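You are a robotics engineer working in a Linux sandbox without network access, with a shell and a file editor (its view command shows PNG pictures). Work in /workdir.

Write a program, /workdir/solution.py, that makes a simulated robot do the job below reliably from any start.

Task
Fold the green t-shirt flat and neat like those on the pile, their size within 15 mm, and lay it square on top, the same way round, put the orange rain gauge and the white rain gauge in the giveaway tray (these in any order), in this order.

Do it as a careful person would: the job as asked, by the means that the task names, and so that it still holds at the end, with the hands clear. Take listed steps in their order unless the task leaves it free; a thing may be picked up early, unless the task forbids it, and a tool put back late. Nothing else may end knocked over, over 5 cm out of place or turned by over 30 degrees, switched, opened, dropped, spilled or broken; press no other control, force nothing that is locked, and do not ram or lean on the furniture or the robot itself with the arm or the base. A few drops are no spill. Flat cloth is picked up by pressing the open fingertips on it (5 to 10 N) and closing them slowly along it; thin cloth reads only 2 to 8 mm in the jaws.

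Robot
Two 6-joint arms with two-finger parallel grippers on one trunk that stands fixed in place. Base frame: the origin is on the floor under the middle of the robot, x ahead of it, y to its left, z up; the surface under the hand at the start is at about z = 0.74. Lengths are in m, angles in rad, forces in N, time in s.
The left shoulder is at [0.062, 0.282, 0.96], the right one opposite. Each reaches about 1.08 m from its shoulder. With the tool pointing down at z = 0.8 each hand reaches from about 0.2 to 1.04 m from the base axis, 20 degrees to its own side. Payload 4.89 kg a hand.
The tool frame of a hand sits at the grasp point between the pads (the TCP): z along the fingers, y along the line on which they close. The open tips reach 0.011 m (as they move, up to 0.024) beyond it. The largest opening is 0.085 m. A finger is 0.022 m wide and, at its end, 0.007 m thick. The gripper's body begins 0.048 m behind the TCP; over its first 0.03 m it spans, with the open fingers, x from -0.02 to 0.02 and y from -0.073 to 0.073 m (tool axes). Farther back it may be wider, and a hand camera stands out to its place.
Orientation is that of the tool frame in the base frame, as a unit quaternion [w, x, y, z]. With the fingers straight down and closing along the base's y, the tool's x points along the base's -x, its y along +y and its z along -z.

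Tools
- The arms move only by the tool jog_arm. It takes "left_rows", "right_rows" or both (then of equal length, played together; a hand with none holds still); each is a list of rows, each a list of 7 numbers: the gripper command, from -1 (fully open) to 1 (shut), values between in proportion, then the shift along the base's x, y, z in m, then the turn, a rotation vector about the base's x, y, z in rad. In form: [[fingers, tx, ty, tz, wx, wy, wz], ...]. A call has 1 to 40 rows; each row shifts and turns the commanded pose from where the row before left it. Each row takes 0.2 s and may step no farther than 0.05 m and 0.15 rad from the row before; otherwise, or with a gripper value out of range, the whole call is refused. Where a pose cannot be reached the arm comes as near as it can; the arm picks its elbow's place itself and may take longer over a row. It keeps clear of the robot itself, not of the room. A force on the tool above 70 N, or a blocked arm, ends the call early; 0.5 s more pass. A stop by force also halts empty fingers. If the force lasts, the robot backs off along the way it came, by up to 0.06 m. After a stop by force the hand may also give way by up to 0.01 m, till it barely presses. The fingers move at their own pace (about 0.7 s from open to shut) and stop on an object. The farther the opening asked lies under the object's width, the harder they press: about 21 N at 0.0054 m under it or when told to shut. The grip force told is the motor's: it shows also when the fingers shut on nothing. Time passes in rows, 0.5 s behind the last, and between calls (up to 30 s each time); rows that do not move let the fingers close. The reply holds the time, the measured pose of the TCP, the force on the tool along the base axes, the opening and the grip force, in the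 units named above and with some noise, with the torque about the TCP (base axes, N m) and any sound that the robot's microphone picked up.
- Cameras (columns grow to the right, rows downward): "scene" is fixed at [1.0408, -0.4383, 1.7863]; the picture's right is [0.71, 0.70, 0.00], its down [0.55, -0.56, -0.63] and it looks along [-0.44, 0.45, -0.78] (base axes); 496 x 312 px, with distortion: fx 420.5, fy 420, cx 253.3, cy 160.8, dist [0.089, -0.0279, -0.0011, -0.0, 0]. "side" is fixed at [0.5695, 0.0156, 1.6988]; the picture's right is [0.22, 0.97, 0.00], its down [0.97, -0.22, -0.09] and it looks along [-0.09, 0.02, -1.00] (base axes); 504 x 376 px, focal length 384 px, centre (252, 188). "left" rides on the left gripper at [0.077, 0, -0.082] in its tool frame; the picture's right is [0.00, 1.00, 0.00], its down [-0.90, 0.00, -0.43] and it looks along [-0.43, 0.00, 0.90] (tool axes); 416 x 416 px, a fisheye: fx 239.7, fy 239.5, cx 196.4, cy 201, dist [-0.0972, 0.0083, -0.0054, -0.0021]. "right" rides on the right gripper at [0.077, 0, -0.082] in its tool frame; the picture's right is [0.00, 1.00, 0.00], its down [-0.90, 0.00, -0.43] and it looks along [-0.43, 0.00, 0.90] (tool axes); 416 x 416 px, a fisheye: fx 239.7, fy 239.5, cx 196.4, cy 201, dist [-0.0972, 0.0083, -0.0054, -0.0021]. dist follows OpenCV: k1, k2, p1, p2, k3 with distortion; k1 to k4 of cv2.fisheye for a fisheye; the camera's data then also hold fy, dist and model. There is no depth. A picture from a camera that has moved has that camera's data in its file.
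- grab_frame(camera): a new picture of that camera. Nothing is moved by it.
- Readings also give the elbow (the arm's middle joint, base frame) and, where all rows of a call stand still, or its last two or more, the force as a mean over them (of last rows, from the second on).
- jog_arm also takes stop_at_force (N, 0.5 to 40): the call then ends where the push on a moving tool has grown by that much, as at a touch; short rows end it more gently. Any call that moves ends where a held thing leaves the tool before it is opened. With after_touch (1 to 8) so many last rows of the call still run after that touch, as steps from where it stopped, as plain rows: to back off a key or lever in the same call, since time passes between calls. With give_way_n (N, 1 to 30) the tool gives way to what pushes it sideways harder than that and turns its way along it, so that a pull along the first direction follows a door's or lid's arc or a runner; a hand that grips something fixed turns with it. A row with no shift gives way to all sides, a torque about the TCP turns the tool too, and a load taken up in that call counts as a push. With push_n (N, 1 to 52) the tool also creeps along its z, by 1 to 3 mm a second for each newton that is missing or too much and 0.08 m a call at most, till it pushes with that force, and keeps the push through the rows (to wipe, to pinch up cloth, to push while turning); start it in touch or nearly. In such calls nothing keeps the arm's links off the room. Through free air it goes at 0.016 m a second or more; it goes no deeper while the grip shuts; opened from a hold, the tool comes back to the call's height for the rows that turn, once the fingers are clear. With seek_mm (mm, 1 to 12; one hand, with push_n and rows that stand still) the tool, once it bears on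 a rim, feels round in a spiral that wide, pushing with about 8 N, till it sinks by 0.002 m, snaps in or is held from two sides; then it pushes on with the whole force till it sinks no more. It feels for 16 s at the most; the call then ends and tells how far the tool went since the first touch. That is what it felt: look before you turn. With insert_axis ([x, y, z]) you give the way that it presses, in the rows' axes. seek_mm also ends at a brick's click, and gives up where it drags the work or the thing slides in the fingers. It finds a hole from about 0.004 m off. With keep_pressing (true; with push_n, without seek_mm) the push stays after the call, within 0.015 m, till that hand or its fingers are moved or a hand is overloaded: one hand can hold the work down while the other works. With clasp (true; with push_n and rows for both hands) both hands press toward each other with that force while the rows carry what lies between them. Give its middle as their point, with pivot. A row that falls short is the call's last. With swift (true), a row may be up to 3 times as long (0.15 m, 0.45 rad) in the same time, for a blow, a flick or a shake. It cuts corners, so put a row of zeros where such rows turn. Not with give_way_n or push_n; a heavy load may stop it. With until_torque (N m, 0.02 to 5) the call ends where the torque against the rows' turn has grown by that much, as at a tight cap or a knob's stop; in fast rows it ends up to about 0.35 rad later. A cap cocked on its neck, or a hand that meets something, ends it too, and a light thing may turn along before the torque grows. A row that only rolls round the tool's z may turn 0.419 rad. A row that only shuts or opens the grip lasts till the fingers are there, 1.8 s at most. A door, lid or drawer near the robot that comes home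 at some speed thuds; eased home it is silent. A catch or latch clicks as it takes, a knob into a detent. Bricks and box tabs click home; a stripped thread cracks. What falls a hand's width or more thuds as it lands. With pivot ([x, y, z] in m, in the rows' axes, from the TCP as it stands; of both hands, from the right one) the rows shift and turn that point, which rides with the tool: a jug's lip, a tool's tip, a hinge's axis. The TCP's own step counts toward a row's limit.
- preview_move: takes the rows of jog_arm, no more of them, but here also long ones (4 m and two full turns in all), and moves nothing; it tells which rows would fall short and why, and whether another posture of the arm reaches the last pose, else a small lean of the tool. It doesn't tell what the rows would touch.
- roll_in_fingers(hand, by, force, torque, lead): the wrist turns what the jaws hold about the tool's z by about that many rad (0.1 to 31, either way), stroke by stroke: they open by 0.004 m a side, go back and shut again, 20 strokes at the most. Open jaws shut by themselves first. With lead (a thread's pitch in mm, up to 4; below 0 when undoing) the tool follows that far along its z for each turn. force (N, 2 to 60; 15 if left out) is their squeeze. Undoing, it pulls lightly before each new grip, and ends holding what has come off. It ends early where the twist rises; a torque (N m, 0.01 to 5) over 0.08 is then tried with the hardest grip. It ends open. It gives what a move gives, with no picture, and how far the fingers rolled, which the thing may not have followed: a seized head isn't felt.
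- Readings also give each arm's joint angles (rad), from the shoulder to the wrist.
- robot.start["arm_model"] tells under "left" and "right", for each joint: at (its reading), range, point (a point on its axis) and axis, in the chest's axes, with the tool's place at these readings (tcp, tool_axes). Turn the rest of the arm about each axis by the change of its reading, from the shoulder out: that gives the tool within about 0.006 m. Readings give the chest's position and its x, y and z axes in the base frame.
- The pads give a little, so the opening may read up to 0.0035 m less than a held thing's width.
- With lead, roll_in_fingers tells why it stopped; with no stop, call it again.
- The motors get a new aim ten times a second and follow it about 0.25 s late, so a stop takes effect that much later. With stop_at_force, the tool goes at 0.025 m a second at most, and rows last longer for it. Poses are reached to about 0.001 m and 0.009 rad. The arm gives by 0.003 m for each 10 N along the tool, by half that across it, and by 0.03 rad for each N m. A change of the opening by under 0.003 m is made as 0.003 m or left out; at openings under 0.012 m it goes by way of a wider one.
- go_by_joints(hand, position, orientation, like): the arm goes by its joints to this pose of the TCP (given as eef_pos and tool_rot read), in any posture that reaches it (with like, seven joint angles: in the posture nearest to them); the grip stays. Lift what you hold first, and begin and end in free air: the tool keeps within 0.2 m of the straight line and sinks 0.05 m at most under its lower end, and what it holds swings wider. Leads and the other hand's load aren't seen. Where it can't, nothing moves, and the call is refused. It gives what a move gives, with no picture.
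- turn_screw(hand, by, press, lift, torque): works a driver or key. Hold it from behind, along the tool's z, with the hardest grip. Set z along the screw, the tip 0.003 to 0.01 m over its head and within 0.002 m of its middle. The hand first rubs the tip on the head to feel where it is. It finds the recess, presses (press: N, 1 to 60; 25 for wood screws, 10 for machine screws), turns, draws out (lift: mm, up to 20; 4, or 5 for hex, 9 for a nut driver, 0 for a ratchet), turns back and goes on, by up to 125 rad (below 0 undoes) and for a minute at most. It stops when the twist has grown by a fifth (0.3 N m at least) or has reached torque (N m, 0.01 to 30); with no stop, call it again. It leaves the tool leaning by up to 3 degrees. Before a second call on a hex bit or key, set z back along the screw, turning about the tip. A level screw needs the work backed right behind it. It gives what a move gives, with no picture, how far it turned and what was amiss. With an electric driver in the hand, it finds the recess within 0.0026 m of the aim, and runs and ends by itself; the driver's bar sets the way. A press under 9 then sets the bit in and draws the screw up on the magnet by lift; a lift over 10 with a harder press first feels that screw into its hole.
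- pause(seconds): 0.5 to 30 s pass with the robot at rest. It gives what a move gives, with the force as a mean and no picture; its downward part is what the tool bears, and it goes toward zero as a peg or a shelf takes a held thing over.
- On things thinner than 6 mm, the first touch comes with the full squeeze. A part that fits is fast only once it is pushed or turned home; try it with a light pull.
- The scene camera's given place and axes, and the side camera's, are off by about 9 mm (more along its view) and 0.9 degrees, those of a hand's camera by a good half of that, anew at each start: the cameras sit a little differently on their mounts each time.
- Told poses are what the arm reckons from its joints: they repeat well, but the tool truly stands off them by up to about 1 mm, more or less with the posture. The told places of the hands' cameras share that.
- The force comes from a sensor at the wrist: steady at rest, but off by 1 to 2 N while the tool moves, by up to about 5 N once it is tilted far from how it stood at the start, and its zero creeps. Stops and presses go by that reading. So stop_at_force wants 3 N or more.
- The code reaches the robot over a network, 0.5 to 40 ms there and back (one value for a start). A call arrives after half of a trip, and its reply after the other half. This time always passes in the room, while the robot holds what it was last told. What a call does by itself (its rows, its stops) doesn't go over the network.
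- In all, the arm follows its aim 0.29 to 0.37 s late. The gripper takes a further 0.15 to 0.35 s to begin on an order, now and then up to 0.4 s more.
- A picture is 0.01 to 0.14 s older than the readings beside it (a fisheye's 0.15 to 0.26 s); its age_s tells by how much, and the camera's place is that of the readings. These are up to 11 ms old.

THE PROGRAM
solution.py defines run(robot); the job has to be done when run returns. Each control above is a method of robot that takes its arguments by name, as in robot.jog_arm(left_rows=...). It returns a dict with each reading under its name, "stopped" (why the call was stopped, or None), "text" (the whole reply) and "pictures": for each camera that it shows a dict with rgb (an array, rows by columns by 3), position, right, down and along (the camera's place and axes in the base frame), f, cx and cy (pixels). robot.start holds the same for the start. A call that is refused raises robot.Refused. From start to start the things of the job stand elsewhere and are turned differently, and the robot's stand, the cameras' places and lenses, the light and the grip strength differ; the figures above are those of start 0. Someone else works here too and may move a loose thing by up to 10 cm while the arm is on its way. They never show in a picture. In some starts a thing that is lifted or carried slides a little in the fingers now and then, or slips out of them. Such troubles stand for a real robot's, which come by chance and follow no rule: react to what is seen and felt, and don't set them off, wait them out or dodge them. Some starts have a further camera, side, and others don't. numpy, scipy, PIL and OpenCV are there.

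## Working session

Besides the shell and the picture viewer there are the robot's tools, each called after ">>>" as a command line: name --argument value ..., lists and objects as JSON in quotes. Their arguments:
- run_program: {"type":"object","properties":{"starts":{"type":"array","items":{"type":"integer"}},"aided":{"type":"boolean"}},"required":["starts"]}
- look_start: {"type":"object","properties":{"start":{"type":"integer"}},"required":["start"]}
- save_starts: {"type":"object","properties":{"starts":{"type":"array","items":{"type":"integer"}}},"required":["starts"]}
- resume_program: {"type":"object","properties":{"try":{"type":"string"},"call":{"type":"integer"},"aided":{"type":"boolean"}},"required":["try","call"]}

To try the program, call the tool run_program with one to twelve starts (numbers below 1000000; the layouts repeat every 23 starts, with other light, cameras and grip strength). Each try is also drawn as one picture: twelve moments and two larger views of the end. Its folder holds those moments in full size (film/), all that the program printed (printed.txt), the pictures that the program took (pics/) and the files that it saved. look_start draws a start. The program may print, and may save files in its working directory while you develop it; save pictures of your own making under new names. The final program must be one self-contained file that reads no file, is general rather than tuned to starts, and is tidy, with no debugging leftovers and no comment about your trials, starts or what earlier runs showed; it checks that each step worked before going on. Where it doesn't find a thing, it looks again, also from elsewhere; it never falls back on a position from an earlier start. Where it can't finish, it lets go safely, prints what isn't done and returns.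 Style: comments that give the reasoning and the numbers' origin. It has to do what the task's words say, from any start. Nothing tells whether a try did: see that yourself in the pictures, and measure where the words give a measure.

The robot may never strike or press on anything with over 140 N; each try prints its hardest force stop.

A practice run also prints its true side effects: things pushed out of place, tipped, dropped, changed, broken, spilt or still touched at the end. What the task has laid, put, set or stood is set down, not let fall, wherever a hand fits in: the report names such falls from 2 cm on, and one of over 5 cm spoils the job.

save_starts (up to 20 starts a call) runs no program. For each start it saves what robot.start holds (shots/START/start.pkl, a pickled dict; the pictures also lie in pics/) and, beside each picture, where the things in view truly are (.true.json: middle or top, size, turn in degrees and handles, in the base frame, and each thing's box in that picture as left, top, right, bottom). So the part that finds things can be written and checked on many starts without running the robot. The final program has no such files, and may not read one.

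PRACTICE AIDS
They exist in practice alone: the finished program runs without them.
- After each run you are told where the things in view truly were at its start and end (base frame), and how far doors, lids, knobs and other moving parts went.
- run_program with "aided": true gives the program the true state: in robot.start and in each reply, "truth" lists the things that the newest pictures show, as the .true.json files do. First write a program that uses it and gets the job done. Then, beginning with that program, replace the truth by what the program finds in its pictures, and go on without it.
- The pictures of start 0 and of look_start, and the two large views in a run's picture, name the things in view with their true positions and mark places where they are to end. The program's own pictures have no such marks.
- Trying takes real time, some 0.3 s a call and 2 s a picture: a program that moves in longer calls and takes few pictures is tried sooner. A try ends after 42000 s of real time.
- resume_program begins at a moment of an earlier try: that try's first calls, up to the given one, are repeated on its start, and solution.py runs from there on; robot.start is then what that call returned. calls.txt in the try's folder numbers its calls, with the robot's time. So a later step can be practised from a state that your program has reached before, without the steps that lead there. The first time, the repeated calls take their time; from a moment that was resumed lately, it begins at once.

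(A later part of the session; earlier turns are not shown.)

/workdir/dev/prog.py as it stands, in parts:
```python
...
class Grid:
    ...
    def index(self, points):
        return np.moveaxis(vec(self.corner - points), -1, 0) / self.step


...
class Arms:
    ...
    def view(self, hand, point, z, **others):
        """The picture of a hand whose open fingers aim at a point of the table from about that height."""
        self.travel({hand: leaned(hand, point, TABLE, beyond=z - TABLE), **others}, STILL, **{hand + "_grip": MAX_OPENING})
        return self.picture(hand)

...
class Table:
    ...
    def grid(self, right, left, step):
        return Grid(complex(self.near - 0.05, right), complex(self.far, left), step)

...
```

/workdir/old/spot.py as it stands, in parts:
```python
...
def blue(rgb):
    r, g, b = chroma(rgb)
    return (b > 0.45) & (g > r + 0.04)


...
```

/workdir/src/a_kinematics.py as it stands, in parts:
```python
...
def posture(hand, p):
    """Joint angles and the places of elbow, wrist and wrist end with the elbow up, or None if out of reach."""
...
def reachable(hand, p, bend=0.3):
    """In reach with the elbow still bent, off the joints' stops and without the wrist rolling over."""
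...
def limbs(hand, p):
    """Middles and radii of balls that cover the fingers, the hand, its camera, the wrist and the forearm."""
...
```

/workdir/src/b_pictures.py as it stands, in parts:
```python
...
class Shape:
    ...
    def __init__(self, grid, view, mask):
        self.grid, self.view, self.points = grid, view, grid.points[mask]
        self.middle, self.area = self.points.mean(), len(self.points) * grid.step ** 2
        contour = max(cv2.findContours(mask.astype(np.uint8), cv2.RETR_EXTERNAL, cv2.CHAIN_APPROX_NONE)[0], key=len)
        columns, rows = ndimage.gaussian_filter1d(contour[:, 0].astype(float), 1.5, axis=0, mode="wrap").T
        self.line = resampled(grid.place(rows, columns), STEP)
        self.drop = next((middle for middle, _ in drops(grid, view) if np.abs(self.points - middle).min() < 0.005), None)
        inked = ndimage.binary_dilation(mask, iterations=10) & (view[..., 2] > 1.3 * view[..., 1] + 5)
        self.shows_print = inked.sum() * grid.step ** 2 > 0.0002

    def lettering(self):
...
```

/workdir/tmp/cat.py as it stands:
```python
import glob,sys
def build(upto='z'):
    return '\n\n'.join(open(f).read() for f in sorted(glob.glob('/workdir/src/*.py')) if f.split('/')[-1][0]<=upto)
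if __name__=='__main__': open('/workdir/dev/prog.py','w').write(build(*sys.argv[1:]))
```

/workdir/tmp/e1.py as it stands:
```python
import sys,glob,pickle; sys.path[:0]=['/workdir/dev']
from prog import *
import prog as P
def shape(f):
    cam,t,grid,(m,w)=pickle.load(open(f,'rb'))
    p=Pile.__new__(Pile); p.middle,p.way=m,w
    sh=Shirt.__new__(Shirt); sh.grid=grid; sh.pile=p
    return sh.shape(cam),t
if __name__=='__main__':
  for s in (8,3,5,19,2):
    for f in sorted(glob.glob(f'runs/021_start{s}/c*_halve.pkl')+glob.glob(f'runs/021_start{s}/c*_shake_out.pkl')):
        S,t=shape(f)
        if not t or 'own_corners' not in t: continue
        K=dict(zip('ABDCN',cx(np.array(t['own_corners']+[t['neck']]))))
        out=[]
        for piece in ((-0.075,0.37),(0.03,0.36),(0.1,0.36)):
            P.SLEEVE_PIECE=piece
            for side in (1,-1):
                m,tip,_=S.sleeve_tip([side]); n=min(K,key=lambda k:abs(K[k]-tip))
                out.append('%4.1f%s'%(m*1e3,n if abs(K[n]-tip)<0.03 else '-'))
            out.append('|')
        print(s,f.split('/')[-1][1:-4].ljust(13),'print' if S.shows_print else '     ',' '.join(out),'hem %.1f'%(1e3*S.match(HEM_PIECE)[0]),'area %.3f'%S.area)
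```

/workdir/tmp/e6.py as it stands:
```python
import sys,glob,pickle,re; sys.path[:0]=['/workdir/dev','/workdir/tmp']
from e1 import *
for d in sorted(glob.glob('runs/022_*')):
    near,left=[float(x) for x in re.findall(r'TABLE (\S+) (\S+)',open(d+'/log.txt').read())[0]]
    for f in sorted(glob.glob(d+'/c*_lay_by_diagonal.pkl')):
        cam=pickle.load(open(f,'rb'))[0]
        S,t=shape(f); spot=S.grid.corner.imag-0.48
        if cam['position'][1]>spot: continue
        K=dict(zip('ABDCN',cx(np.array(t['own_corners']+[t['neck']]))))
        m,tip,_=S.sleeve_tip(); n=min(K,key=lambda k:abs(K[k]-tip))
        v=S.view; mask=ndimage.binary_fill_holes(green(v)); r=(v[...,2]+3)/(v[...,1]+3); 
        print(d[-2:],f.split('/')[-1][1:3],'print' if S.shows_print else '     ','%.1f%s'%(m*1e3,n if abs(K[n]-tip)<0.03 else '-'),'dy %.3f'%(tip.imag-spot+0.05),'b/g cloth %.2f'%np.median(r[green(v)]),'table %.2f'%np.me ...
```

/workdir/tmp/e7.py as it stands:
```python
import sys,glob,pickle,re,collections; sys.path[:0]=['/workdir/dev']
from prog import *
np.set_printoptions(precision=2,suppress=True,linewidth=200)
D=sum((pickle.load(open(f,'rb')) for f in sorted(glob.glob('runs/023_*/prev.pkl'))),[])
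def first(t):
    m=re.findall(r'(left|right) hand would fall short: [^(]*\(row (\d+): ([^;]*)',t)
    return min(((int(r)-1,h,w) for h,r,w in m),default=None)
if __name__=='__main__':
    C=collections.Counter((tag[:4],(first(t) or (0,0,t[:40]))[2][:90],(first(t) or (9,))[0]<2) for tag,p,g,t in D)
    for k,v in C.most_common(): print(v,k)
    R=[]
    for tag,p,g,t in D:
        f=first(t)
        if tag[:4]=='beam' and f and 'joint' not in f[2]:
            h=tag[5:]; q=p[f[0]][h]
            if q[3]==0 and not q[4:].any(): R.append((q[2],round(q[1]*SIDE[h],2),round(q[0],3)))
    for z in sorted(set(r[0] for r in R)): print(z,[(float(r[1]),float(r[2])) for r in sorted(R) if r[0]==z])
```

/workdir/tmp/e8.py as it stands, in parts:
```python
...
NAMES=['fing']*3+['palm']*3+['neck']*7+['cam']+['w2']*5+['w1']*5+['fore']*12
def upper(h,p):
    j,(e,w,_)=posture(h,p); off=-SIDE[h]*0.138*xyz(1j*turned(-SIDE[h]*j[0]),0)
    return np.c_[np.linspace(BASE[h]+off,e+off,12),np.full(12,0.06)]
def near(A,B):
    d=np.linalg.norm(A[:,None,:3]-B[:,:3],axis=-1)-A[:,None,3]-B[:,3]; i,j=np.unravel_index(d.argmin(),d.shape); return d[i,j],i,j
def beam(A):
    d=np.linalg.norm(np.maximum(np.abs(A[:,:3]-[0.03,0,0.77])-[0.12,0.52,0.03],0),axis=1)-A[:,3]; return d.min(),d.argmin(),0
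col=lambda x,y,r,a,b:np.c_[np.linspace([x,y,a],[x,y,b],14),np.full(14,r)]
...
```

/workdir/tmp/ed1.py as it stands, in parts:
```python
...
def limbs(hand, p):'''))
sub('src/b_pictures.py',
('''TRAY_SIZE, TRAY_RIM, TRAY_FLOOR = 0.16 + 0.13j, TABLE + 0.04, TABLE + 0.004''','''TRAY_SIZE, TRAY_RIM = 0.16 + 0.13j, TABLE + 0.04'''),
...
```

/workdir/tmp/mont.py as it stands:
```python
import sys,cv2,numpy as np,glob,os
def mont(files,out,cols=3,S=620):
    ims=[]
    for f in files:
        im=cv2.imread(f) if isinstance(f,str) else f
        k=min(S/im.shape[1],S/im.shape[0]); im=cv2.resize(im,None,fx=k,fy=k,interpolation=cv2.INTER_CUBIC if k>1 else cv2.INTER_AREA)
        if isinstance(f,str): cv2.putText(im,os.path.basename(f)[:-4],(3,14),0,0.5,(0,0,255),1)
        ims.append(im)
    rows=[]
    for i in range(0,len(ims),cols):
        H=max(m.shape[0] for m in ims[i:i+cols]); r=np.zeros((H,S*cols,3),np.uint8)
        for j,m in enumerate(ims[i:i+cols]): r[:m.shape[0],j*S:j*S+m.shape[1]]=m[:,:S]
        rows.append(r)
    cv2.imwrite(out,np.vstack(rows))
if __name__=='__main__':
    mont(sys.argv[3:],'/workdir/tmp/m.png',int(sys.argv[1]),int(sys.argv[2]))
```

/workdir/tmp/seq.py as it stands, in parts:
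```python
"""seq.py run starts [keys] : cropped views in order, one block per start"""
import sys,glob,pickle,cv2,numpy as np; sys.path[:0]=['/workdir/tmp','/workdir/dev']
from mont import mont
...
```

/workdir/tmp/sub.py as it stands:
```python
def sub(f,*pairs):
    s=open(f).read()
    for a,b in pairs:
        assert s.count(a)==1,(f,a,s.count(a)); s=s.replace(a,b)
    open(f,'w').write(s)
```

```bash
cd /workdir && python tmp/e6.py
```

```text
40 05       8.2D dy 0.111 b/g cloth 0.42 table 0.95 top [1.41 1.37 1.3 ]
40 07       3.6C dy 0.125 b/g cloth 0.41 table 0.95 top [0.65 0.64 0.62]
40 09       4.2D dy 0.117 b/g cloth 0.41 table 0.95 top [1.38 1.33 0.92]
40 11       3.9C dy 0.121 b/g cloth 0.41 table 0.95 top [0.65 0.64 0.62]
40 15 print 3.9D dy 0.125 b/g cloth 0.41 table 0.95 top [1.43 1.4  1.37]
42 04 print 12.2D dy 0.095 b/g cloth 0.43 table 0.97 top [1.43 1.41 1.4 ]
42 06       4.8C dy 0.133 b/g cloth 0.44 table 0.97 top [0.65 0.65 0.63]
42 08       4.5D dy 0.126 b/g cloth 0.43 table 0.97 top [1.34 1.24 0.65]
42 10       3.0C dy 0.144 b/g cloth 0.44 table 0.97 top [0.65 0.64 0.63]
42 14       3.6D dy 0.123 b/g cloth 0.43 table 0.97 top [1.39 1.32 0.95]
42 16       3.0C dy 0.170 b/g cloth 0.43 table 0.97 top [0.65 0.65 0.63]
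42 18       3.0D dy 0.117 b/g cloth 0.43 table 0.97 top [1.37 1.12 0.65]
42 20       3.7C dy 0.137 b/g cloth 0.44 table 0.97 top [0.65 0.65 0.62]
43 05 print 4.7D dy 0.139 b/g cloth 0.43 table 0.95 top [1.39 1.37 1.32]
43 09       12.6D dy -0.025 b/g cloth 0.44 table 0.95 top [1.3  1.27 1.24]
43 11       4.5C dy 0.143 b/g cloth 0.43 table 0.95 top [1.29 1.27 1.25]
43 13       3.8D dy 0.127 b/g cloth 0.43 table 0.95 top [1.37 1.31 1.26]
43 15       3.8C dy 0.132 b/g cloth 0.43 table 0.95 top [1.28 1.27 1.24]
51 04       4.1D dy 0.134 b/g cloth 0.43 table 0.94 top [1.38 1.36 1.3 ]
51 06       3.5C dy 0.135 b/g cloth 0.43 table 0.94 top [0.65 0.65 0.64]
51 08       3.6D dy 0.117 b/g cloth 0.42 table 0.94 top [1.37 1.35 1.32]
51 10       3.6C dy 0.190 b/g cloth 0.42 table 0.94 top [0.65 0.65 0.64]
51 14       3.2D dy 0.141 b/g cloth 0.42 table 0.94 top [1.17 0.86 0.65]
51 16       3.6C dy 0.128 b/g cloth 0.42 table 0.94 top [0.65 0.65 0.64]
51 18       2.7D dy 0.136 b/g cloth 0.42 table 0.94 top [1.3  1.07 0.65]
51 20       4.2C dy 0.136 b/g cloth 0.42 table 0.94 top [0.65 0.65 0.64]
54 05 print 3.9D dy 0.186 b/g cloth 0.44 table 1.01 top [1.5  1.49 1.46]
54 15       6.2C dy 0.145 b/g cloth 0.44 table 1.01 top [0.65 0.64 0.63]
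54 17       13.2A dy -0.149 b/g cloth 0.44 table 1.01 top [0.65 0.64 0.63]
54 19       4.0C dy -0.139 b/g cloth 0.45 table 1.01 top [1.45 1.3  0.71]
54 21       13.1B dy 0.183 b/g cloth 0.44 table 1.01 top [0.65 0.64 0.62]
56 04 print 3.5D dy 0.118 b/g cloth 0.43 table 0.96 top [1.4  1.39 1.37]
56 07       11.9- dy 0.253 b/g cloth 0.44 table 0.96 top [1.3  1.28 1.26]
56 14       3.7D dy -0.005 b/g cloth 0.43 table 0.96 top [1.29 1.28 1.27]
56 16       4.7C dy 0.126 b/g cloth 0.43 table 0.96 top [1.29 1.29 1.27]
56 18       11.1A dy -0.142 b/g cloth 0.42 table 0.96 top [1.3  1.29 1.27]
56 20       3.9C dy -0.161 b/g cloth 0.43 table 0.96 top [1.3  1.29 1.26]
```

```bash
cd /workdir && cat > tmp/e9.py <<'E'
import sys,glob,pickle,re; sys.path[:0]=['/workdir/dev','/workdir/tmp']
from e1 import *
for d in sorted(glob.glob('runs/022_*')+glob.glob('runs/021_*')):
    out=[]
    for f in sorted(glob.glob(d+'/c*.pkl')):
        if 'laid' in f or 'home' in f: continue
        try: S,t=shape(f)
        except Exception as e: continue
        v=S.view; mask=np.zeros(v.shape[:2],bool); mask[tuple(np.round(S.grid.index(S.points)).astype(int))]=True
        wide=ndimage.binary_dilation(mask,iterations=10)
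        r=(v[...,2]+10)/(v[...,1]+10); tb=np.median(r[wide&~mask])
        out.append('%s%s:%d/%d/%d'%(f.split('/')[-1][1:3],f.split('/')[-1][4],*[(wide&(r>k*tb)).sum() for k in(1.12,1.17,1.22)]))
    print(d[-7:],' '.join(out))
E
python tmp/e9.py; cat tmp/seq.py
```

```text
start19 01l:0/0/0 02h:0/0/0 05h:0/0/0 06h:0/0/0 07s:0/0/0 08s:589/548/513 09h:0/0/0 10s:0/0/0 11h:0/0/0 12s:0/0/0 13s:0/0/0 14h:0/0/0 15s:0/0/0 16s:0/0/0 17h:0/0/0 18s:0/0/0 19h:0/0/0 20s:0/0/0 21s:528/495/460
_start2 01l:0/0/0 02h:0/0/0 04h:16/4/0 05h:0/0/0 06s:367/329/282 07s:0/0/0 08h:492/466/433 09s:285/250/214 10s:856/821/788 11h:904/876/843 12h:1023/988/956 13l:1033/994/959
start20 01l:0/0/0 02h:0/0/0 04h:0/0/0 05h:0/0/0 06h:0/0/0 07h:0/0/0 08h:0/0/0 09h:0/0/0 10h:0/0/0 11h:0/0/0 12h:0/0/0 13h:0/0/0 14h:0/0/0 15h:0/0/0 16s:0/0/0
_start3 01l:0/0/0 02h:0/0/0 03s:0/0/0 04h:132/96/23 05h:36/4/0 06s:0/0/0 07s:765/733/692 08h:0/0/0 09s:0/0/0 10s:740/713/681 11h:0/0/0 12s:0/0/0 13h:0/0/0 14s:0/0/0 15s:0/0/0 16h:0/0/0 17s:0/0/0 18s:0/0/0
_start5 01l:0/0/0 02h:0/0/0 03s:0/0/0 05h:0/0/0 06h:0/0/0 07s:541/504/467 08s:0/0/0 09h:307/276/239 10s:0/0/0 11s:0/0/0 12h:0/0/0 13s:0/0/0 14s:0/0/0 15h:0/0/0 16s:0/0/0 17s:0/0/0 18h:0/0/0 19s:0/0/0
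_start8 01l:0/0/0 02l:0/0/0 03h:0/0/0 04s:0/0/0 05h:0/0/0 06h:0/0/0 07s:838/789/735 08s:0/0/0 09h:0/0/0 10s:238/212/180 11s:0/0/0 12h:480/425/362 13s:0/0/0 14h:0/0/0 15s:0/0/0 16s:502/480/445 17h:973/928/898 18h:1029/991/959
start40 01l:0/0/0 02l:0/0/0 03h:0/0/0 04l:0/0/0 05l:657/616/592 06l:0/0/0 07l:0/0/0 08l:0/0/0 09l:252/230/211 10l:168/130/83 11l:3/0/0 12h:0/0/0 13h:0/0/0 14l:0/0/0 15l:897/871/822 16h:987/953/922 17h:1015/986/946
start42 01l:0/0/0 02h:0/0/0 03l:165/120/70 04l:838/797/752 05l:0/0/0 06l:0/0/0 07l:0/0/0 08l:132/117/106 09l:63/41/22 10l:0/0/0 11h:0/0/0 12h:0/0/0 13l:0/0/0 14l:255/234/208 15l:15/3/0 16l:0/0/0 17l:0/0/0 18l:97/87/78 19l:0/0/0 20l:0/0/0
start43 01l:0/0/0 02l:0/0/0 03h:0/0/0 04l:0/0/0 05l:625/583/527 06h:847/810/770 07h:523/494/449 08l:0/0/0 09l:483/433/395 10l:0/0/0 11l:0/0/0 12l:0/0/0 13l:181/167/149 14l:0/0/0 15l:0/0/0
start51 01l:0/0/0 02h:0/0/0 03l:0/0/0 04l:598/551/493 05l:176/147/118 06l:0/0/0 07l:0/0/0 08l:867/832/789 09l:0/0/0 10l:0/0/0 11h:0/0/0 12h:0/0/0 13l:0/0/0 14l:55/45/34 15l:0/0/0 16l:0/0/0 17l:0/0/0 18l:103/87/78 19l:178/156/135 20l:0/0/0
start54 01l:0/0/0 02l:0/0/0 03h:0/0/0 04l:0/0/0 05l:877/843/809 06h:1008/976/934 07h:1034/995/965 08h:649/591/532 09h:422/383/358 10h:645/588/527 11h:412/377/357 12l:0/0/0 13h:0/0/0 14l:0/0/0 15l:0/0/0 16l:0/0/0 17l:0/0/0 18l:0/0/0 19l:139/125/110 20l:243/207/175 21l:158/136/117
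start56 01l:4/1/0 02h:0/0/0 03l:0/0/0 04l:696/668/634 05h:52/38/19 06l:0/0/0 07l:0/0/0 08l:0/0/0 09h:0/0/0 10l:0/0/0 11h:0/0/0 12h:0/0/0 13l:0/0/0 14l:0/0/0 15l:0/0/0 16l:0/0/0 17l:0/0/0 18l:0/0/0 19l:0/0/0 20l:38/32/27
"""seq.py run starts [keys] : cropped views in order, one block per start"""
import sys,glob,pickle,cv2,numpy as np; sys.path[:0]=['/workdir/tmp','/workdir/dev']
from mont import mont
run=sys.argv[1]; cols=int(sys.argv[3]) if len(sys.argv)>3 else 6; F=[]
for s in sys.argv[2].split(','):
    fs=[f for f in sorted(glob.glob(f'/workdir/runs/{run}_start{s}/v*.png')) if 'look' not in f and 'oblique' not in f and 'none' not in f]
    if len(sys.argv)>4: fs=eval('fs[%s]'%sys.argv[4])
    for f in fs:
        im=cv2.imread(f)
        if im.shape[1]>500: im=im[90:490,70:640]
        im=im.copy(); cv2.putText(im,s+':'+f.split('/')[-1][1:-4],(5,25),0,0.9,(0,0,255),2); F.append(im)
    F+=[np.zeros((10,500,3),'u1')]*(-len(F)%cols)
mont(F,'/workdir/tmp/m.png',cols,1980//cols)
```

```bash
cd /workdir && cat > tmp/s1.py <<'E'
import sys; sys.path.insert(0,'tmp')
from sub import sub
sub('src/b_pictures.py',("""        inked = ndimage.binary_dilation(mask, iterations=10) & (view[..., 2] > 1.3 * view[..., 1] + 5)
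        self.shows_print = inked.sum() * grid.step ** 2 > 0.0002
""","""        # Even a sliver of the drop tells: it is a third bluer than the table, and the cloth is far less blue.
        nearby, blueness = ndimage.binary_dilation(mask, iterations=10), (view[..., 2] + 10) / (view[..., 1] + 10)
        self.shows_print = np.sum(blueness[nearby] > 1.2 * np.median(blueness[nearby & ~mask])) * grid.step ** 2 > 5e-5
"""))
E
python tmp/s1.py; python tmp/cat.py; cat > tmp/v1.py <<'E'
import sys,glob,cv2,numpy as np; sys.path[:0]=['/workdir/tmp']
from mont import mont
F=[]
for a in sys.argv[2:]:
    run,s,ns=a.split(':')
    for n in ns.split(','):
        for f in glob.glob(f'/workdir/runs/{run}_start{s}/v{int(n):02d}_*.png'):
            im=cv2.imread(f)
            if im.shape[1]>500: im=im[60:500,40:680]
            im=im.copy(); cv2.putText(im,s+':'+f.split('/')[-1][1:-4],(5,25),0,0.9,(0,0,255),2); F.append(im)
c=int(sys.argv[1]); mont(F,'/workdir/tmp/m.png',c,1800//c)
E
python tmp/v1.py 4 022:43:5,6,7,9 022:54:5,6,7,8 022:40:10,15,16,17 022:42:3,9 022:51:5,19
```

```text
(no output)
```

View /workdir/tmp/m.png

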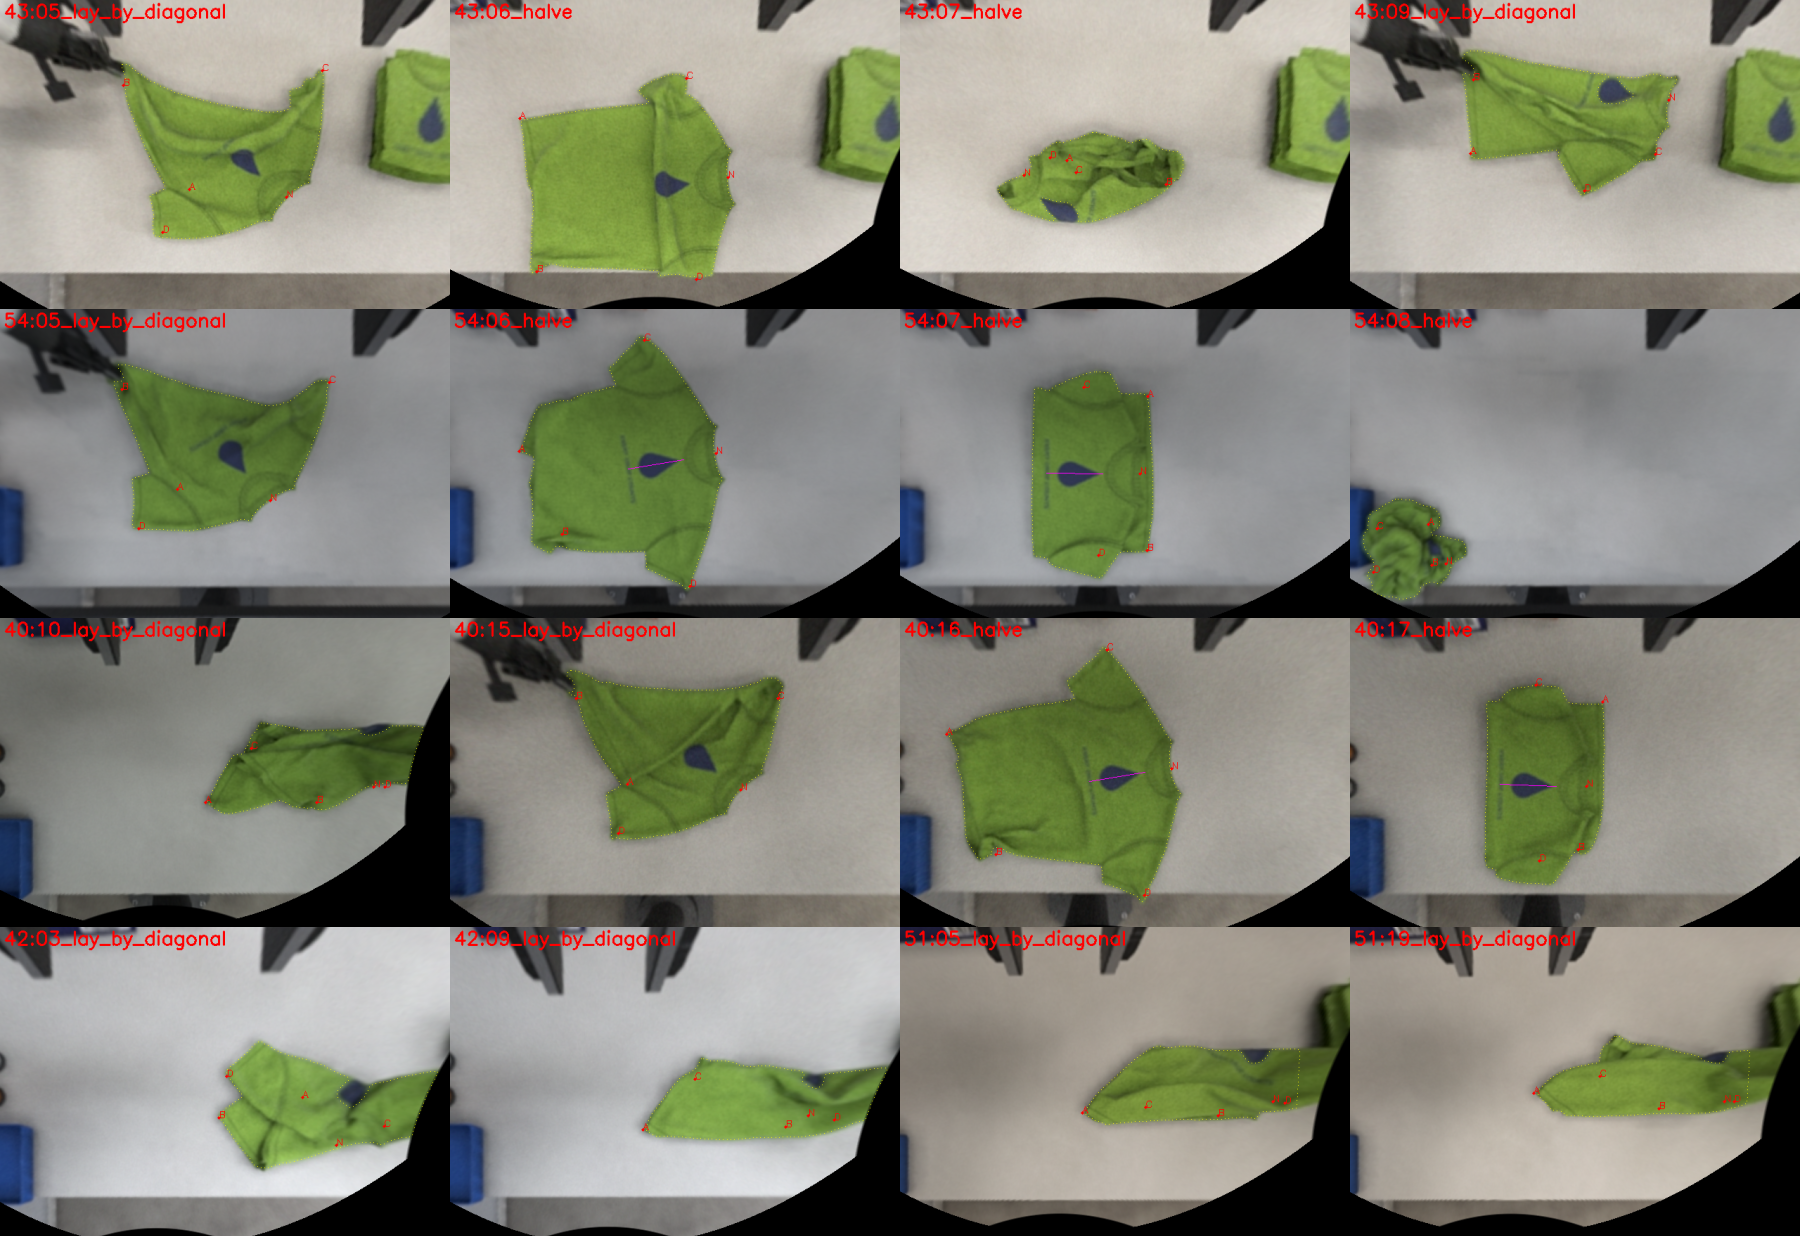

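```bash
cd /workdir && ls runs/022_start40 | head -60; head -c 1500 runs/022_start40/calls.txt; for s in 40 43 54 56; do echo == $s; grep -B3 "fell short'" runs/022_start$s/log.txt | cut -c1-220; done
```

```text
c01_look.pkl
c02_look.pkl
c03_halve.pkl
c04_lay_by_diagonal.pkl
c05_lay_by_diagonal.pkl
c06_lay_by_diagonal.pkl
c07_lay_by_diagonal.pkl
c08_lay_by_diagonal.pkl
c09_lay_by_diagonal.pkl
c10_lay_by_diagonal.pkl
c11_lay_by_diagonal.pkl
c12_halve.pkl
c13_halve.pkl
c14_lay_by_diagonal.pkl
c15_lay_by_diagonal.pkl
c16_halve.pkl
c17_halve.pkl
calls.txt
film
film.png
log.txt
pics
printed.txt
solution.py
v01_look.png
v02_look.png
v03_halve.png
v04_lay_by_diagonal.png
v05_lay_by_diagonal.png
v06_lay_by_diagonal.png
v07_lay_by_diagonal.png
v08_lay_by_diagonal.png
v09_lay_by_diagonal.png
v10_lay_by_diagonal.png
v11_lay_by_diagonal.png
v12_halve.png
v13_halve.png
v14_lay_by_diagonal.png
v15_lay_by_diagonal.png
v16_halve.png
v17_halve.png
1 1.7 s jog_arm
2 1.7 s grab_frame
3 1.7 s grab_frame
4 3.1 s jog_arm
5 3.1 s grab_frame
6 3.1 s grab_frame
7 5.0 s jog_arm
8 5.0 s grab_frame
9 6.8 s jog_arm
10 6.8 s grab_frame
11 8.4 s jog_arm
12 8.4 s grab_frame
13 10.4 s jog_arm
14 10.4 s grab_frame
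15 11.8 s jog_arm
16 11.8 s grab_frame
17 13.3 s jog_arm
18 13.3 s grab_frame
19 14.7 s jog_arm
20 14.7 s grab_frame
21 16.1 s jog_arm
22 16.1 s grab_frame
23 18.1 s jog_arm
24 18.1 s grab_frame
25 19.8 s jog_arm
26 19.8 s grab_frame
27 22.4 s jog_arm
28 22.4 s grab_frame
29 24.2 s jog_arm
30 24.2 s grab_frame
31 25.6 s jog_arm
32 25.6 s grab_frame
33 26.7 s jog_arm
34 28.8 s jog_arm
35 28.8 s grab_frame
36 30.8 s jog_arm
37 30.8 s grab_frame
38 32.4 s jog_arm
39 32.4 s grab_frame
40 34.4 s jog_arm
41 34.5 s grab_frame
42 35.9 s jog_arm
43 35.9 s grab_frame
44 37.3 s jog_arm
45 37.3 s grab_frame
46 38.7 s jog_arm
47 38.7 s grab_frame
48 40.3 s jog_arm
49 40.3 s grab_frame
50 42.3 s jog_arm
51 42.3 s grab_frame
52 43.9 s jog_arm
53 43.9 s grab_frame
54 46.2 s jog_arm
55 46.3 s grab_frame
56 47.7 s jog_arm
57 47.7 s grab_frame
58 49.1 s jog_arm
59 49.1 s grab_frame
60 50.6 s jog_arm
61 50.6 s grab_frame
62 51.9 s jog_arm
63 51.9 s grab_frame
64 53.9 s jog_arm
65 53.9 s grab_frame
66 57.3 s jog_arm
67 59.5 s jog_arm
68 62.3 s jog_arm
69 63.6 s jog_arm
70 65.1 s jog_arm
71 66.3 s jog_arm
72 67.5 s jog_arm
73 67.5 s grab_frame
74 69.6 s jog_arm
75 69.6 s grab_frame
76 71.0 s jog_arm
77 71.0 s grab_frame
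78 72.7 s jog_arm
79 72.7 s== 40
  jog#170 t=288.1 halve>shake_out>touches L [0.872 0.196 1.243] 0.0040 R [ 0.782 -0.132  1.294] 0.0052 F 2 0  
  jog#171 t=292.5 halve>shake_out>drag_down L [0.345 0.196 0.776] 0.0040 R [ 0.259 -0.131  0.775] 0.0052 F 2 1  
  jog#172 t=294.1 halve>shake_out>release L [0.345 0.196 0.776] 0.0380 R [ 0.259 -0.131  0.793] 0.0380 F 1 1  
SETBACK ('an arm fell short',) halve>shake_out>release
== 43
  jog#121 t=164.6 halve>lay_by_hem>pinch>travel L [0.909 0.348 0.766] 0.0032 R [0.623 0.328 0.766] 0.0041 F 10 5  
  jog#122 t=168.7 halve>lay_by_hem>hang L [ 0.954 -0.075  1.244] 0.0032 R [ 0.682 -0.089  1.259] 0.0041 F 1 1  
  jog#123 t=172.5 halve>lay_by_hem>drag_down L [0.973 0.302 0.815] 0.0032 R [0.68  0.316 0.804] 0.0041 F 1 1  
SETBACK ('an arm fell short',) halve>lay_by_hem>drag_down
== 54
HALF no below 0.030 bow 0.0013 skew -0.003 [0.25  0.253 0.258 0.256]
  jog#142 t=196.2 halve>lay_by_hem>pinch>travel L [ 0.594 -0.085  0.767] 0.0032 R [ 0.303 -0.085  0.766] 0.0080 F 11 14  
  jog#143 t=200.0 halve>lay_by_hem>hang L [0.592 0.274 1.232] 0.0032 R [0.295 0.276 1.238] 0.0041 F 1 0  
SETBACK ('an arm fell short',) halve>lay_by_hem>hang
--
  jog#150 t=211.0 halve>look>view>travel L [0.5  0.42 1.04] 0.0500 R [0.304 0.297 1.129] 0.0848 F 0 1  
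SHIRT halve open 0.17 own [[0.337, 0.252, 0.747], [0.25, 0.245, 0.816], [0.234, 0.37, 0.748], [0.328, 0.362, 0.741]] neck [0.253, 0.216, 0.741] top 0.85
  jog#152 t=212.9 halve>shake_out>lay_by_diagonal>pinch>travel L [0.5   0.42  1.041] 0.0500 R [0.238 0.354 0.868] 0.0448 F 1 0  
SETBACK ('an arm fell short',) halve>shake_out>lay_by_diagonal>pinch>travel
== 56
  jog#105 t=151.0 halve>shake_out>hang L [0.828 0.354 1.242] 0.0028 R [0.749 0.073 1.287] 0.0040 F 1 1  
  jog#106 t=152.8 halve>shake_out>touches L [0.835 0.381 1.243] 0.0028 R [0.744 0.05  1.293] 0.0040 F 1 1  
  jog#107 t=156.5 halve>shake_out>drag_down L [0.384 0.381 0.819] 0.0028 R [0.293 0.054 0.815] 0.0040 F 1 1  
SETBACK ('an arm fell short',) halve>shake_out>drag_down
```

```bash
cd /workdir && cat > tmp/e10.py <<'E'
import sys; sys.path[:0]=['/workdir/tmp']
from e8 import *
for tag,p,g,t in D:
    f=first(t)
    if not f or 'body' not in f[2] or f[0]<2 or tag[:4]!='beam': continue
    h=tag[5:]; q=p[f[0]][h]
    if not posture(h,q): print('none',q); continue
    L=limbs(h,q); U=upper(h,q)
    a=near(L[:19],U); b=beam(L); c=near(L[:19],col(*BASE[h][:2],0.06,0.8,0.96)); m=near(L,col(-0.03,0,0.03,0.8,1.5))
    if a[0]>0.04 and b[0]>0.031: print(h,q,g,'reach',reachable(h,q),'up %.3f %s %d'%(a[0],NAMES[a[1]],a[2]),'beam %.3f'%b[0],'col %.3f %s'%(c[0],NAMES[c[1]]),'mast %.3f'%m[0],posture(h,q)[0])
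E
python tmp/e10.py
```

```text
right [ 0.24 -0.33  1.1   0.8   0.    0.3 ] 0.0 reach True up 0.074 fing 1 beam 0.280 col 0.153 fing mast 0.176 [-0.72 -0.92  2.14  1.02  1.35 -1.55]
left [0.27 0.43 1.   0.   0.   0.  ] 0.04 reach True up 0.071 fing 0 beam 0.198 col 0.107 cam mast 0.163 [-0.76 -0.9   2.42  1.53  1.57 -0.76]
left [ 0.23  0.53  0.92  0.    0.   -0.3 ] 0.04 reach True up 0.044 palm 0 beam 0.110 col 0.094 cam mast 0.092 [-1.4  -0.65  2.53  1.58  1.52 -1.41]
none [ 0.24 -0.4   1.25 -1.57  0.2   0.  ]
right [ 0.15 -0.37  1.1   0.   -0.3   0.  ] 0.0 reach True up 0.054 fing 1 beam 0.266 col 0.078 fing mast 0.202 [-0.65 -0.99  2.13  0.9   1.75 -0.62]
right [ 0.17 -0.49  1.    0.   -0.3   0.  ] 0.0 reach True up 0.045 fing 0 beam 0.167 col 0.045 fing mast 0.046 [-1.12 -0.95  2.43  1.35  1.84 -1.1 ]
right [ 0.2  -0.33  0.92  0.8  -0.5   0.  ] 0.04 reach True up 0.040 fing 0 beam 0.098 col 0.075 fing mast 0.317 [-0.18 -0.52  2.48  1.47  1.66 -0.96]
right [ 0.23 -0.46  1.1   0.    0.    0.  ] 0.0 reach True up 0.083 fing 0 beam 0.276 col 0.128 fing mast 0.044 [-1.11 -0.99  2.17  1.18  1.57 -1.11]
left [ 0.22  0.38  1.1  -1.57  0.    0.  ] 0.0 reach True up 0.077 fing 0 beam 0.274 col 0.123 fing mast 0.196 [-0.66 -1.01  2.17  1.16  1.57 -2.23]
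left [ 0.24  0.33  1.1   0.    0.   -0.3 ] 0.0 reach True up 0.075 fing 1 beam 0.280 col 0.154 fing mast 0.181 [-0.71 -0.92  2.14  1.02  1.34 -0.73]
right [ 0.24 -0.54  1.1   1.57  0.   -0.3 ] 0.0 reach True up 0.142 fing 0 beam 0.279 col 0.160 fing mast 0.054 [-1.09 -0.97  2.27  1.57  1.71 -2.67]
none [ 0.16 -0.33  1.1  -0.8   0.    0.  ]
right [ 0.2  -0.3   0.92 -1.57 -0.3   0.  ] 0.0 reach True up 0.041 palm 0 beam 0.098 col 0.094 palm mast 0.279 [-0.05 -0.66  2.53  1.57  1.58  1.53]
right [ 0.25 -0.47  0.92  0.    0.   -0.3 ] 0.0 reach True up 0.053 w2 2 beam 0.123 col 0.045 cam mast 0.192 [-0.68 -0.94  2.71  1.96  1.8  -0.7 ]
left [0.27 0.43 1.   0.   0.   0.  ] 0.04 reach True up 0.070 fing 0 beam 0.198 col 0.107 cam mast 0.170 [-0.74 -0.9   2.42  1.53  1.57 -0.74]
right [ 0.24 -0.39  1.1   0.    0.    0.  ] 0.04 reach True up 0.089 fing 0 beam 0.278 col 0.133 fing mast 0.192 [-0.68 -0.96  2.17  1.21  1.57 -0.68]
left [ 0.25  0.47  1.   -1.57  0.    0.  ] 0.0 reach True up 0.058 fing 0 beam 0.191 col 0.108 palm mast 0.083 [-1.   -0.94  2.43  1.49  1.57 -2.57]
```

```bash
cd /workdir && for s in 022_start43 022_start54 022_start40 021_start2 021_start8; do echo == $s; grep -E "TABLE|shake_out>(hang|touches|drag_down|pinch)" runs/$s/log.txt | tail -12 | cut -c1-170; done; grep "SHIRT" runs/022_start43/log.txt | sed -n 5,6p
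```

```text
== 022_start43
TABLE 0.5960000000000004 0.7890000000000004
  jog#114 t=145.8 halve>shake_out>pinch>travel L [1.014 0.265 0.79 ] 0.0028 R [0.697 0.183 0.765] 0.0043 F 1 6  
  jog#115 t=149.2 halve>shake_out>hang L [1.04  0.3   1.236] 0.0028 R [0.961 0.022 1.278] 0.0041 F 1 2  
  jog#116 t=151.0 halve>shake_out>touches L [1.047 0.326 1.235] 0.0028 R [ 0.956 -0.003  1.284] 0.0041 F 1 2  
  jog#117 t=155.1 halve>shake_out>drag_down L [0.621 0.326 0.772] 0.0028 R [0.541 0.004 0.775] 0.0041 F 2 1  
== 022_start54
TABLE 0.20600000000000007 0.49800000000000016
  jog#129 t=157.1 halve>shake_out>pinch>travel L [0.637 0.16  0.79 ] 0.0036 R [0.343 0.123 0.766] 0.0036 F 1 8  
  jog#130 t=160.7 halve>shake_out>hang L [0.815 0.197 1.242] 0.0036 R [ 0.742 -0.077  1.29 ] 0.0036 F 2 1  
  jog#131 t=162.8 halve>shake_out>touches L [0.823 0.223 1.244] 0.0036 R [ 0.736 -0.101  1.294] 0.0036 F 2 2 STOP stopped in row 1 (right hand): the force on the tool cha
  jog#132 t=167.2 halve>shake_out>drag_down L [0.293 0.209 0.775] 0.0036 R [ 0.214 -0.087  0.776] 0.0036 F 2 1  
== 022_start40
TABLE 0.2540000000000001 0.4500000000000001
  jog#168 t=282.8 halve>shake_out>pinch>travel L [0.685 0.131 0.791] 0.0040 R [0.387 0.033 0.766] 0.0052 F 2 13  
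  jog#169 t=286.4 halve>shake_out>hang L [0.865 0.169 1.242] 0.0040 R [ 0.788 -0.108  1.289] 0.0048 F 2 0  
  jog#170 t=288.1 halve>shake_out>touches L [0.872 0.196 1.243] 0.0040 R [ 0.782 -0.132  1.294] 0.0052 F 2 0  
  jog#171 t=292.5 halve>shake_out>drag_down L [0.345 0.196 0.776] 0.0040 R [ 0.259 -0.131  0.775] 0.0052 F 2 1  
== 021_start2
TABLE 0.5480000000000004 0.4440000000000001
  jog#95 t=110.7 halve>shake_out>pinch>travel L [0.748 0.42  1.04 ] 0.0848 R [ 0.914 -0.379  0.771] 0.0064 F 1 17  
  jog#106 t=142.2 halve>shake_out>pinch>travel L [0.748 0.42  1.04 ] 0.0501 R [0.684 0.033 0.763] 0.0044 F 1 5  
  jog#109 t=153.1 halve>shake_out>pinch>travel L [ 0.698 -0.106  0.766] 0.0036 R [ 0.777 -0.435  0.979] 0.0044 F 7 1  
  jog#110 t=155.8 halve>shake_out>hang L [0.647 0.125 1.135] 0.0036 R [ 0.649 -0.296  1.14 ] 0.0044 F 1 1  
  jog#122 t=184.9 halve>shake_out>pinch>travel L [0.748 0.42  1.041] 0.0376 R [0.741 0.175 0.765] 0.0052 F 1 8  
  jog#125 t=196.1 halve>shake_out>pinch>travel L [ 0.821 -0.096  0.765] 0.0032 R [ 0.777 -0.436  0.976] 0.0052 F 6 0  
  jog#126 t=199.4 halve>shake_out>hang L [0.648 0.124 1.138] 0.0032 R [ 0.648 -0.297  1.14 ] 0.0052 F 1 1  
  jog#132 t=212.1 halve>shake_out>pinch>travel L [0.974 0.125 0.789] 0.0032 R [0.657 0.046 0.765] 0.0040 F 2 8  
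  jog#133 t=216.0 halve>shake_out>hang L [1.055 0.163 1.23 ] 0.0032 R [ 0.981 -0.115  1.281] 0.0040 F 2 1  
  jog#134 t=217.8 halve>shake_out>touches L [1.062 0.188 1.232] 0.0032 R [ 0.975 -0.14   1.287] 0.0040 F 2 1  
  jog#135 t=222.1 halve>shake_out>drag_down L [0.573 0.188 0.773] 0.0029 R [ 0.492 -0.138  0.776] 0.0040 F 2 0  
== 021_start8
  jog#130 t=166.5 halve>shake_out>hang L [0.302 0.161 1.136] 0.0048 R [ 0.303 -0.26   1.14 ] 0.0052 F 1 2  
  jog#142 t=192.7 halve>shake_out>pinch>travel L [0.5  0.42 1.04] 0.0384 R [0.428 0.125 0.766] 0.0044 F 1 12  
  jog#145 t=202.9 halve>shake_out>pinch>travel L [ 0.337 -0.061  0.766] 0.0052 R [ 0.431 -0.4    0.975] 0.0040 F 10 1  
  jog#146 t=205.8 halve>shake_out>hang L [0.302 0.161 1.136] 0.0052 R [ 0.304 -0.26   1.14 ] 0.0040 F 1 1  
  jog#158 t=235.0 halve>shake_out>pinch>travel L [0.499 0.419 1.04 ] 0.0380 R [0.445 0.111 0.768] 0.0064 F 0 15  
  jog#167 t=262.0 halve>shake_out>pinch>travel L [0.5  0.42 1.04] 0.0500 R [0.384 0.119 0.765] 0.0064 F 0 9  
  jog#170 t=273.4 halve>shake_out>pinch>travel L [ 0.428 -0.046  0.766] 0.0032 R [ 0.433 -0.4    0.977] 0.0040 F 11 1  
  jog#171 t=276.5 halve>shake_out>hang L [0.302 0.16  1.136] 0.0032 R [ 0.303 -0.26   1.14 ] 0.0040 F 1 1  
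  jog#177 t=292.8 halve>shake_out>pinch>travel L [0.633 0.161 0.79 ] 0.0032 R [0.311 0.07  0.765] 0.0048 F 0 9  
  jog#178 t=296.7 halve>shake_out>hang L [0.813 0.199 1.242] 0.0032 R [ 0.739 -0.078  1.29 ] 0.0044 F 1 1  
  jog#179 t=298.4 halve>shake_out>touches L [0.821 0.226 1.243] 0.0032 R [ 0.733 -0.102  1.295] 0.0044 F 2 2  
  jog#180 t=303.0 halve>shake_out>drag_down L [0.297 0.224 0.775] 0.0032 R [ 0.208 -0.101  0.776] 0.0044 F 2 1  
SHIRT lay_by_diagonal open 0.55 own [[0.782, 0.12, 0.744], [1.004, 0.261, 0.781], [0.69, 0.178, 0.741], [1.035, -0.163, 0.748]] neck [0.765, -0.087, 0.742] top 0.787
SHIRT halve open 0.82 own [[0.934, 0.376, 0.742], [0.606, 0.34, 0.743], [0.59, -0.001, 0.682], [1.019, 0.02, 0.744]] neck [0.808, -0.069, 0.742] top 0.778
```

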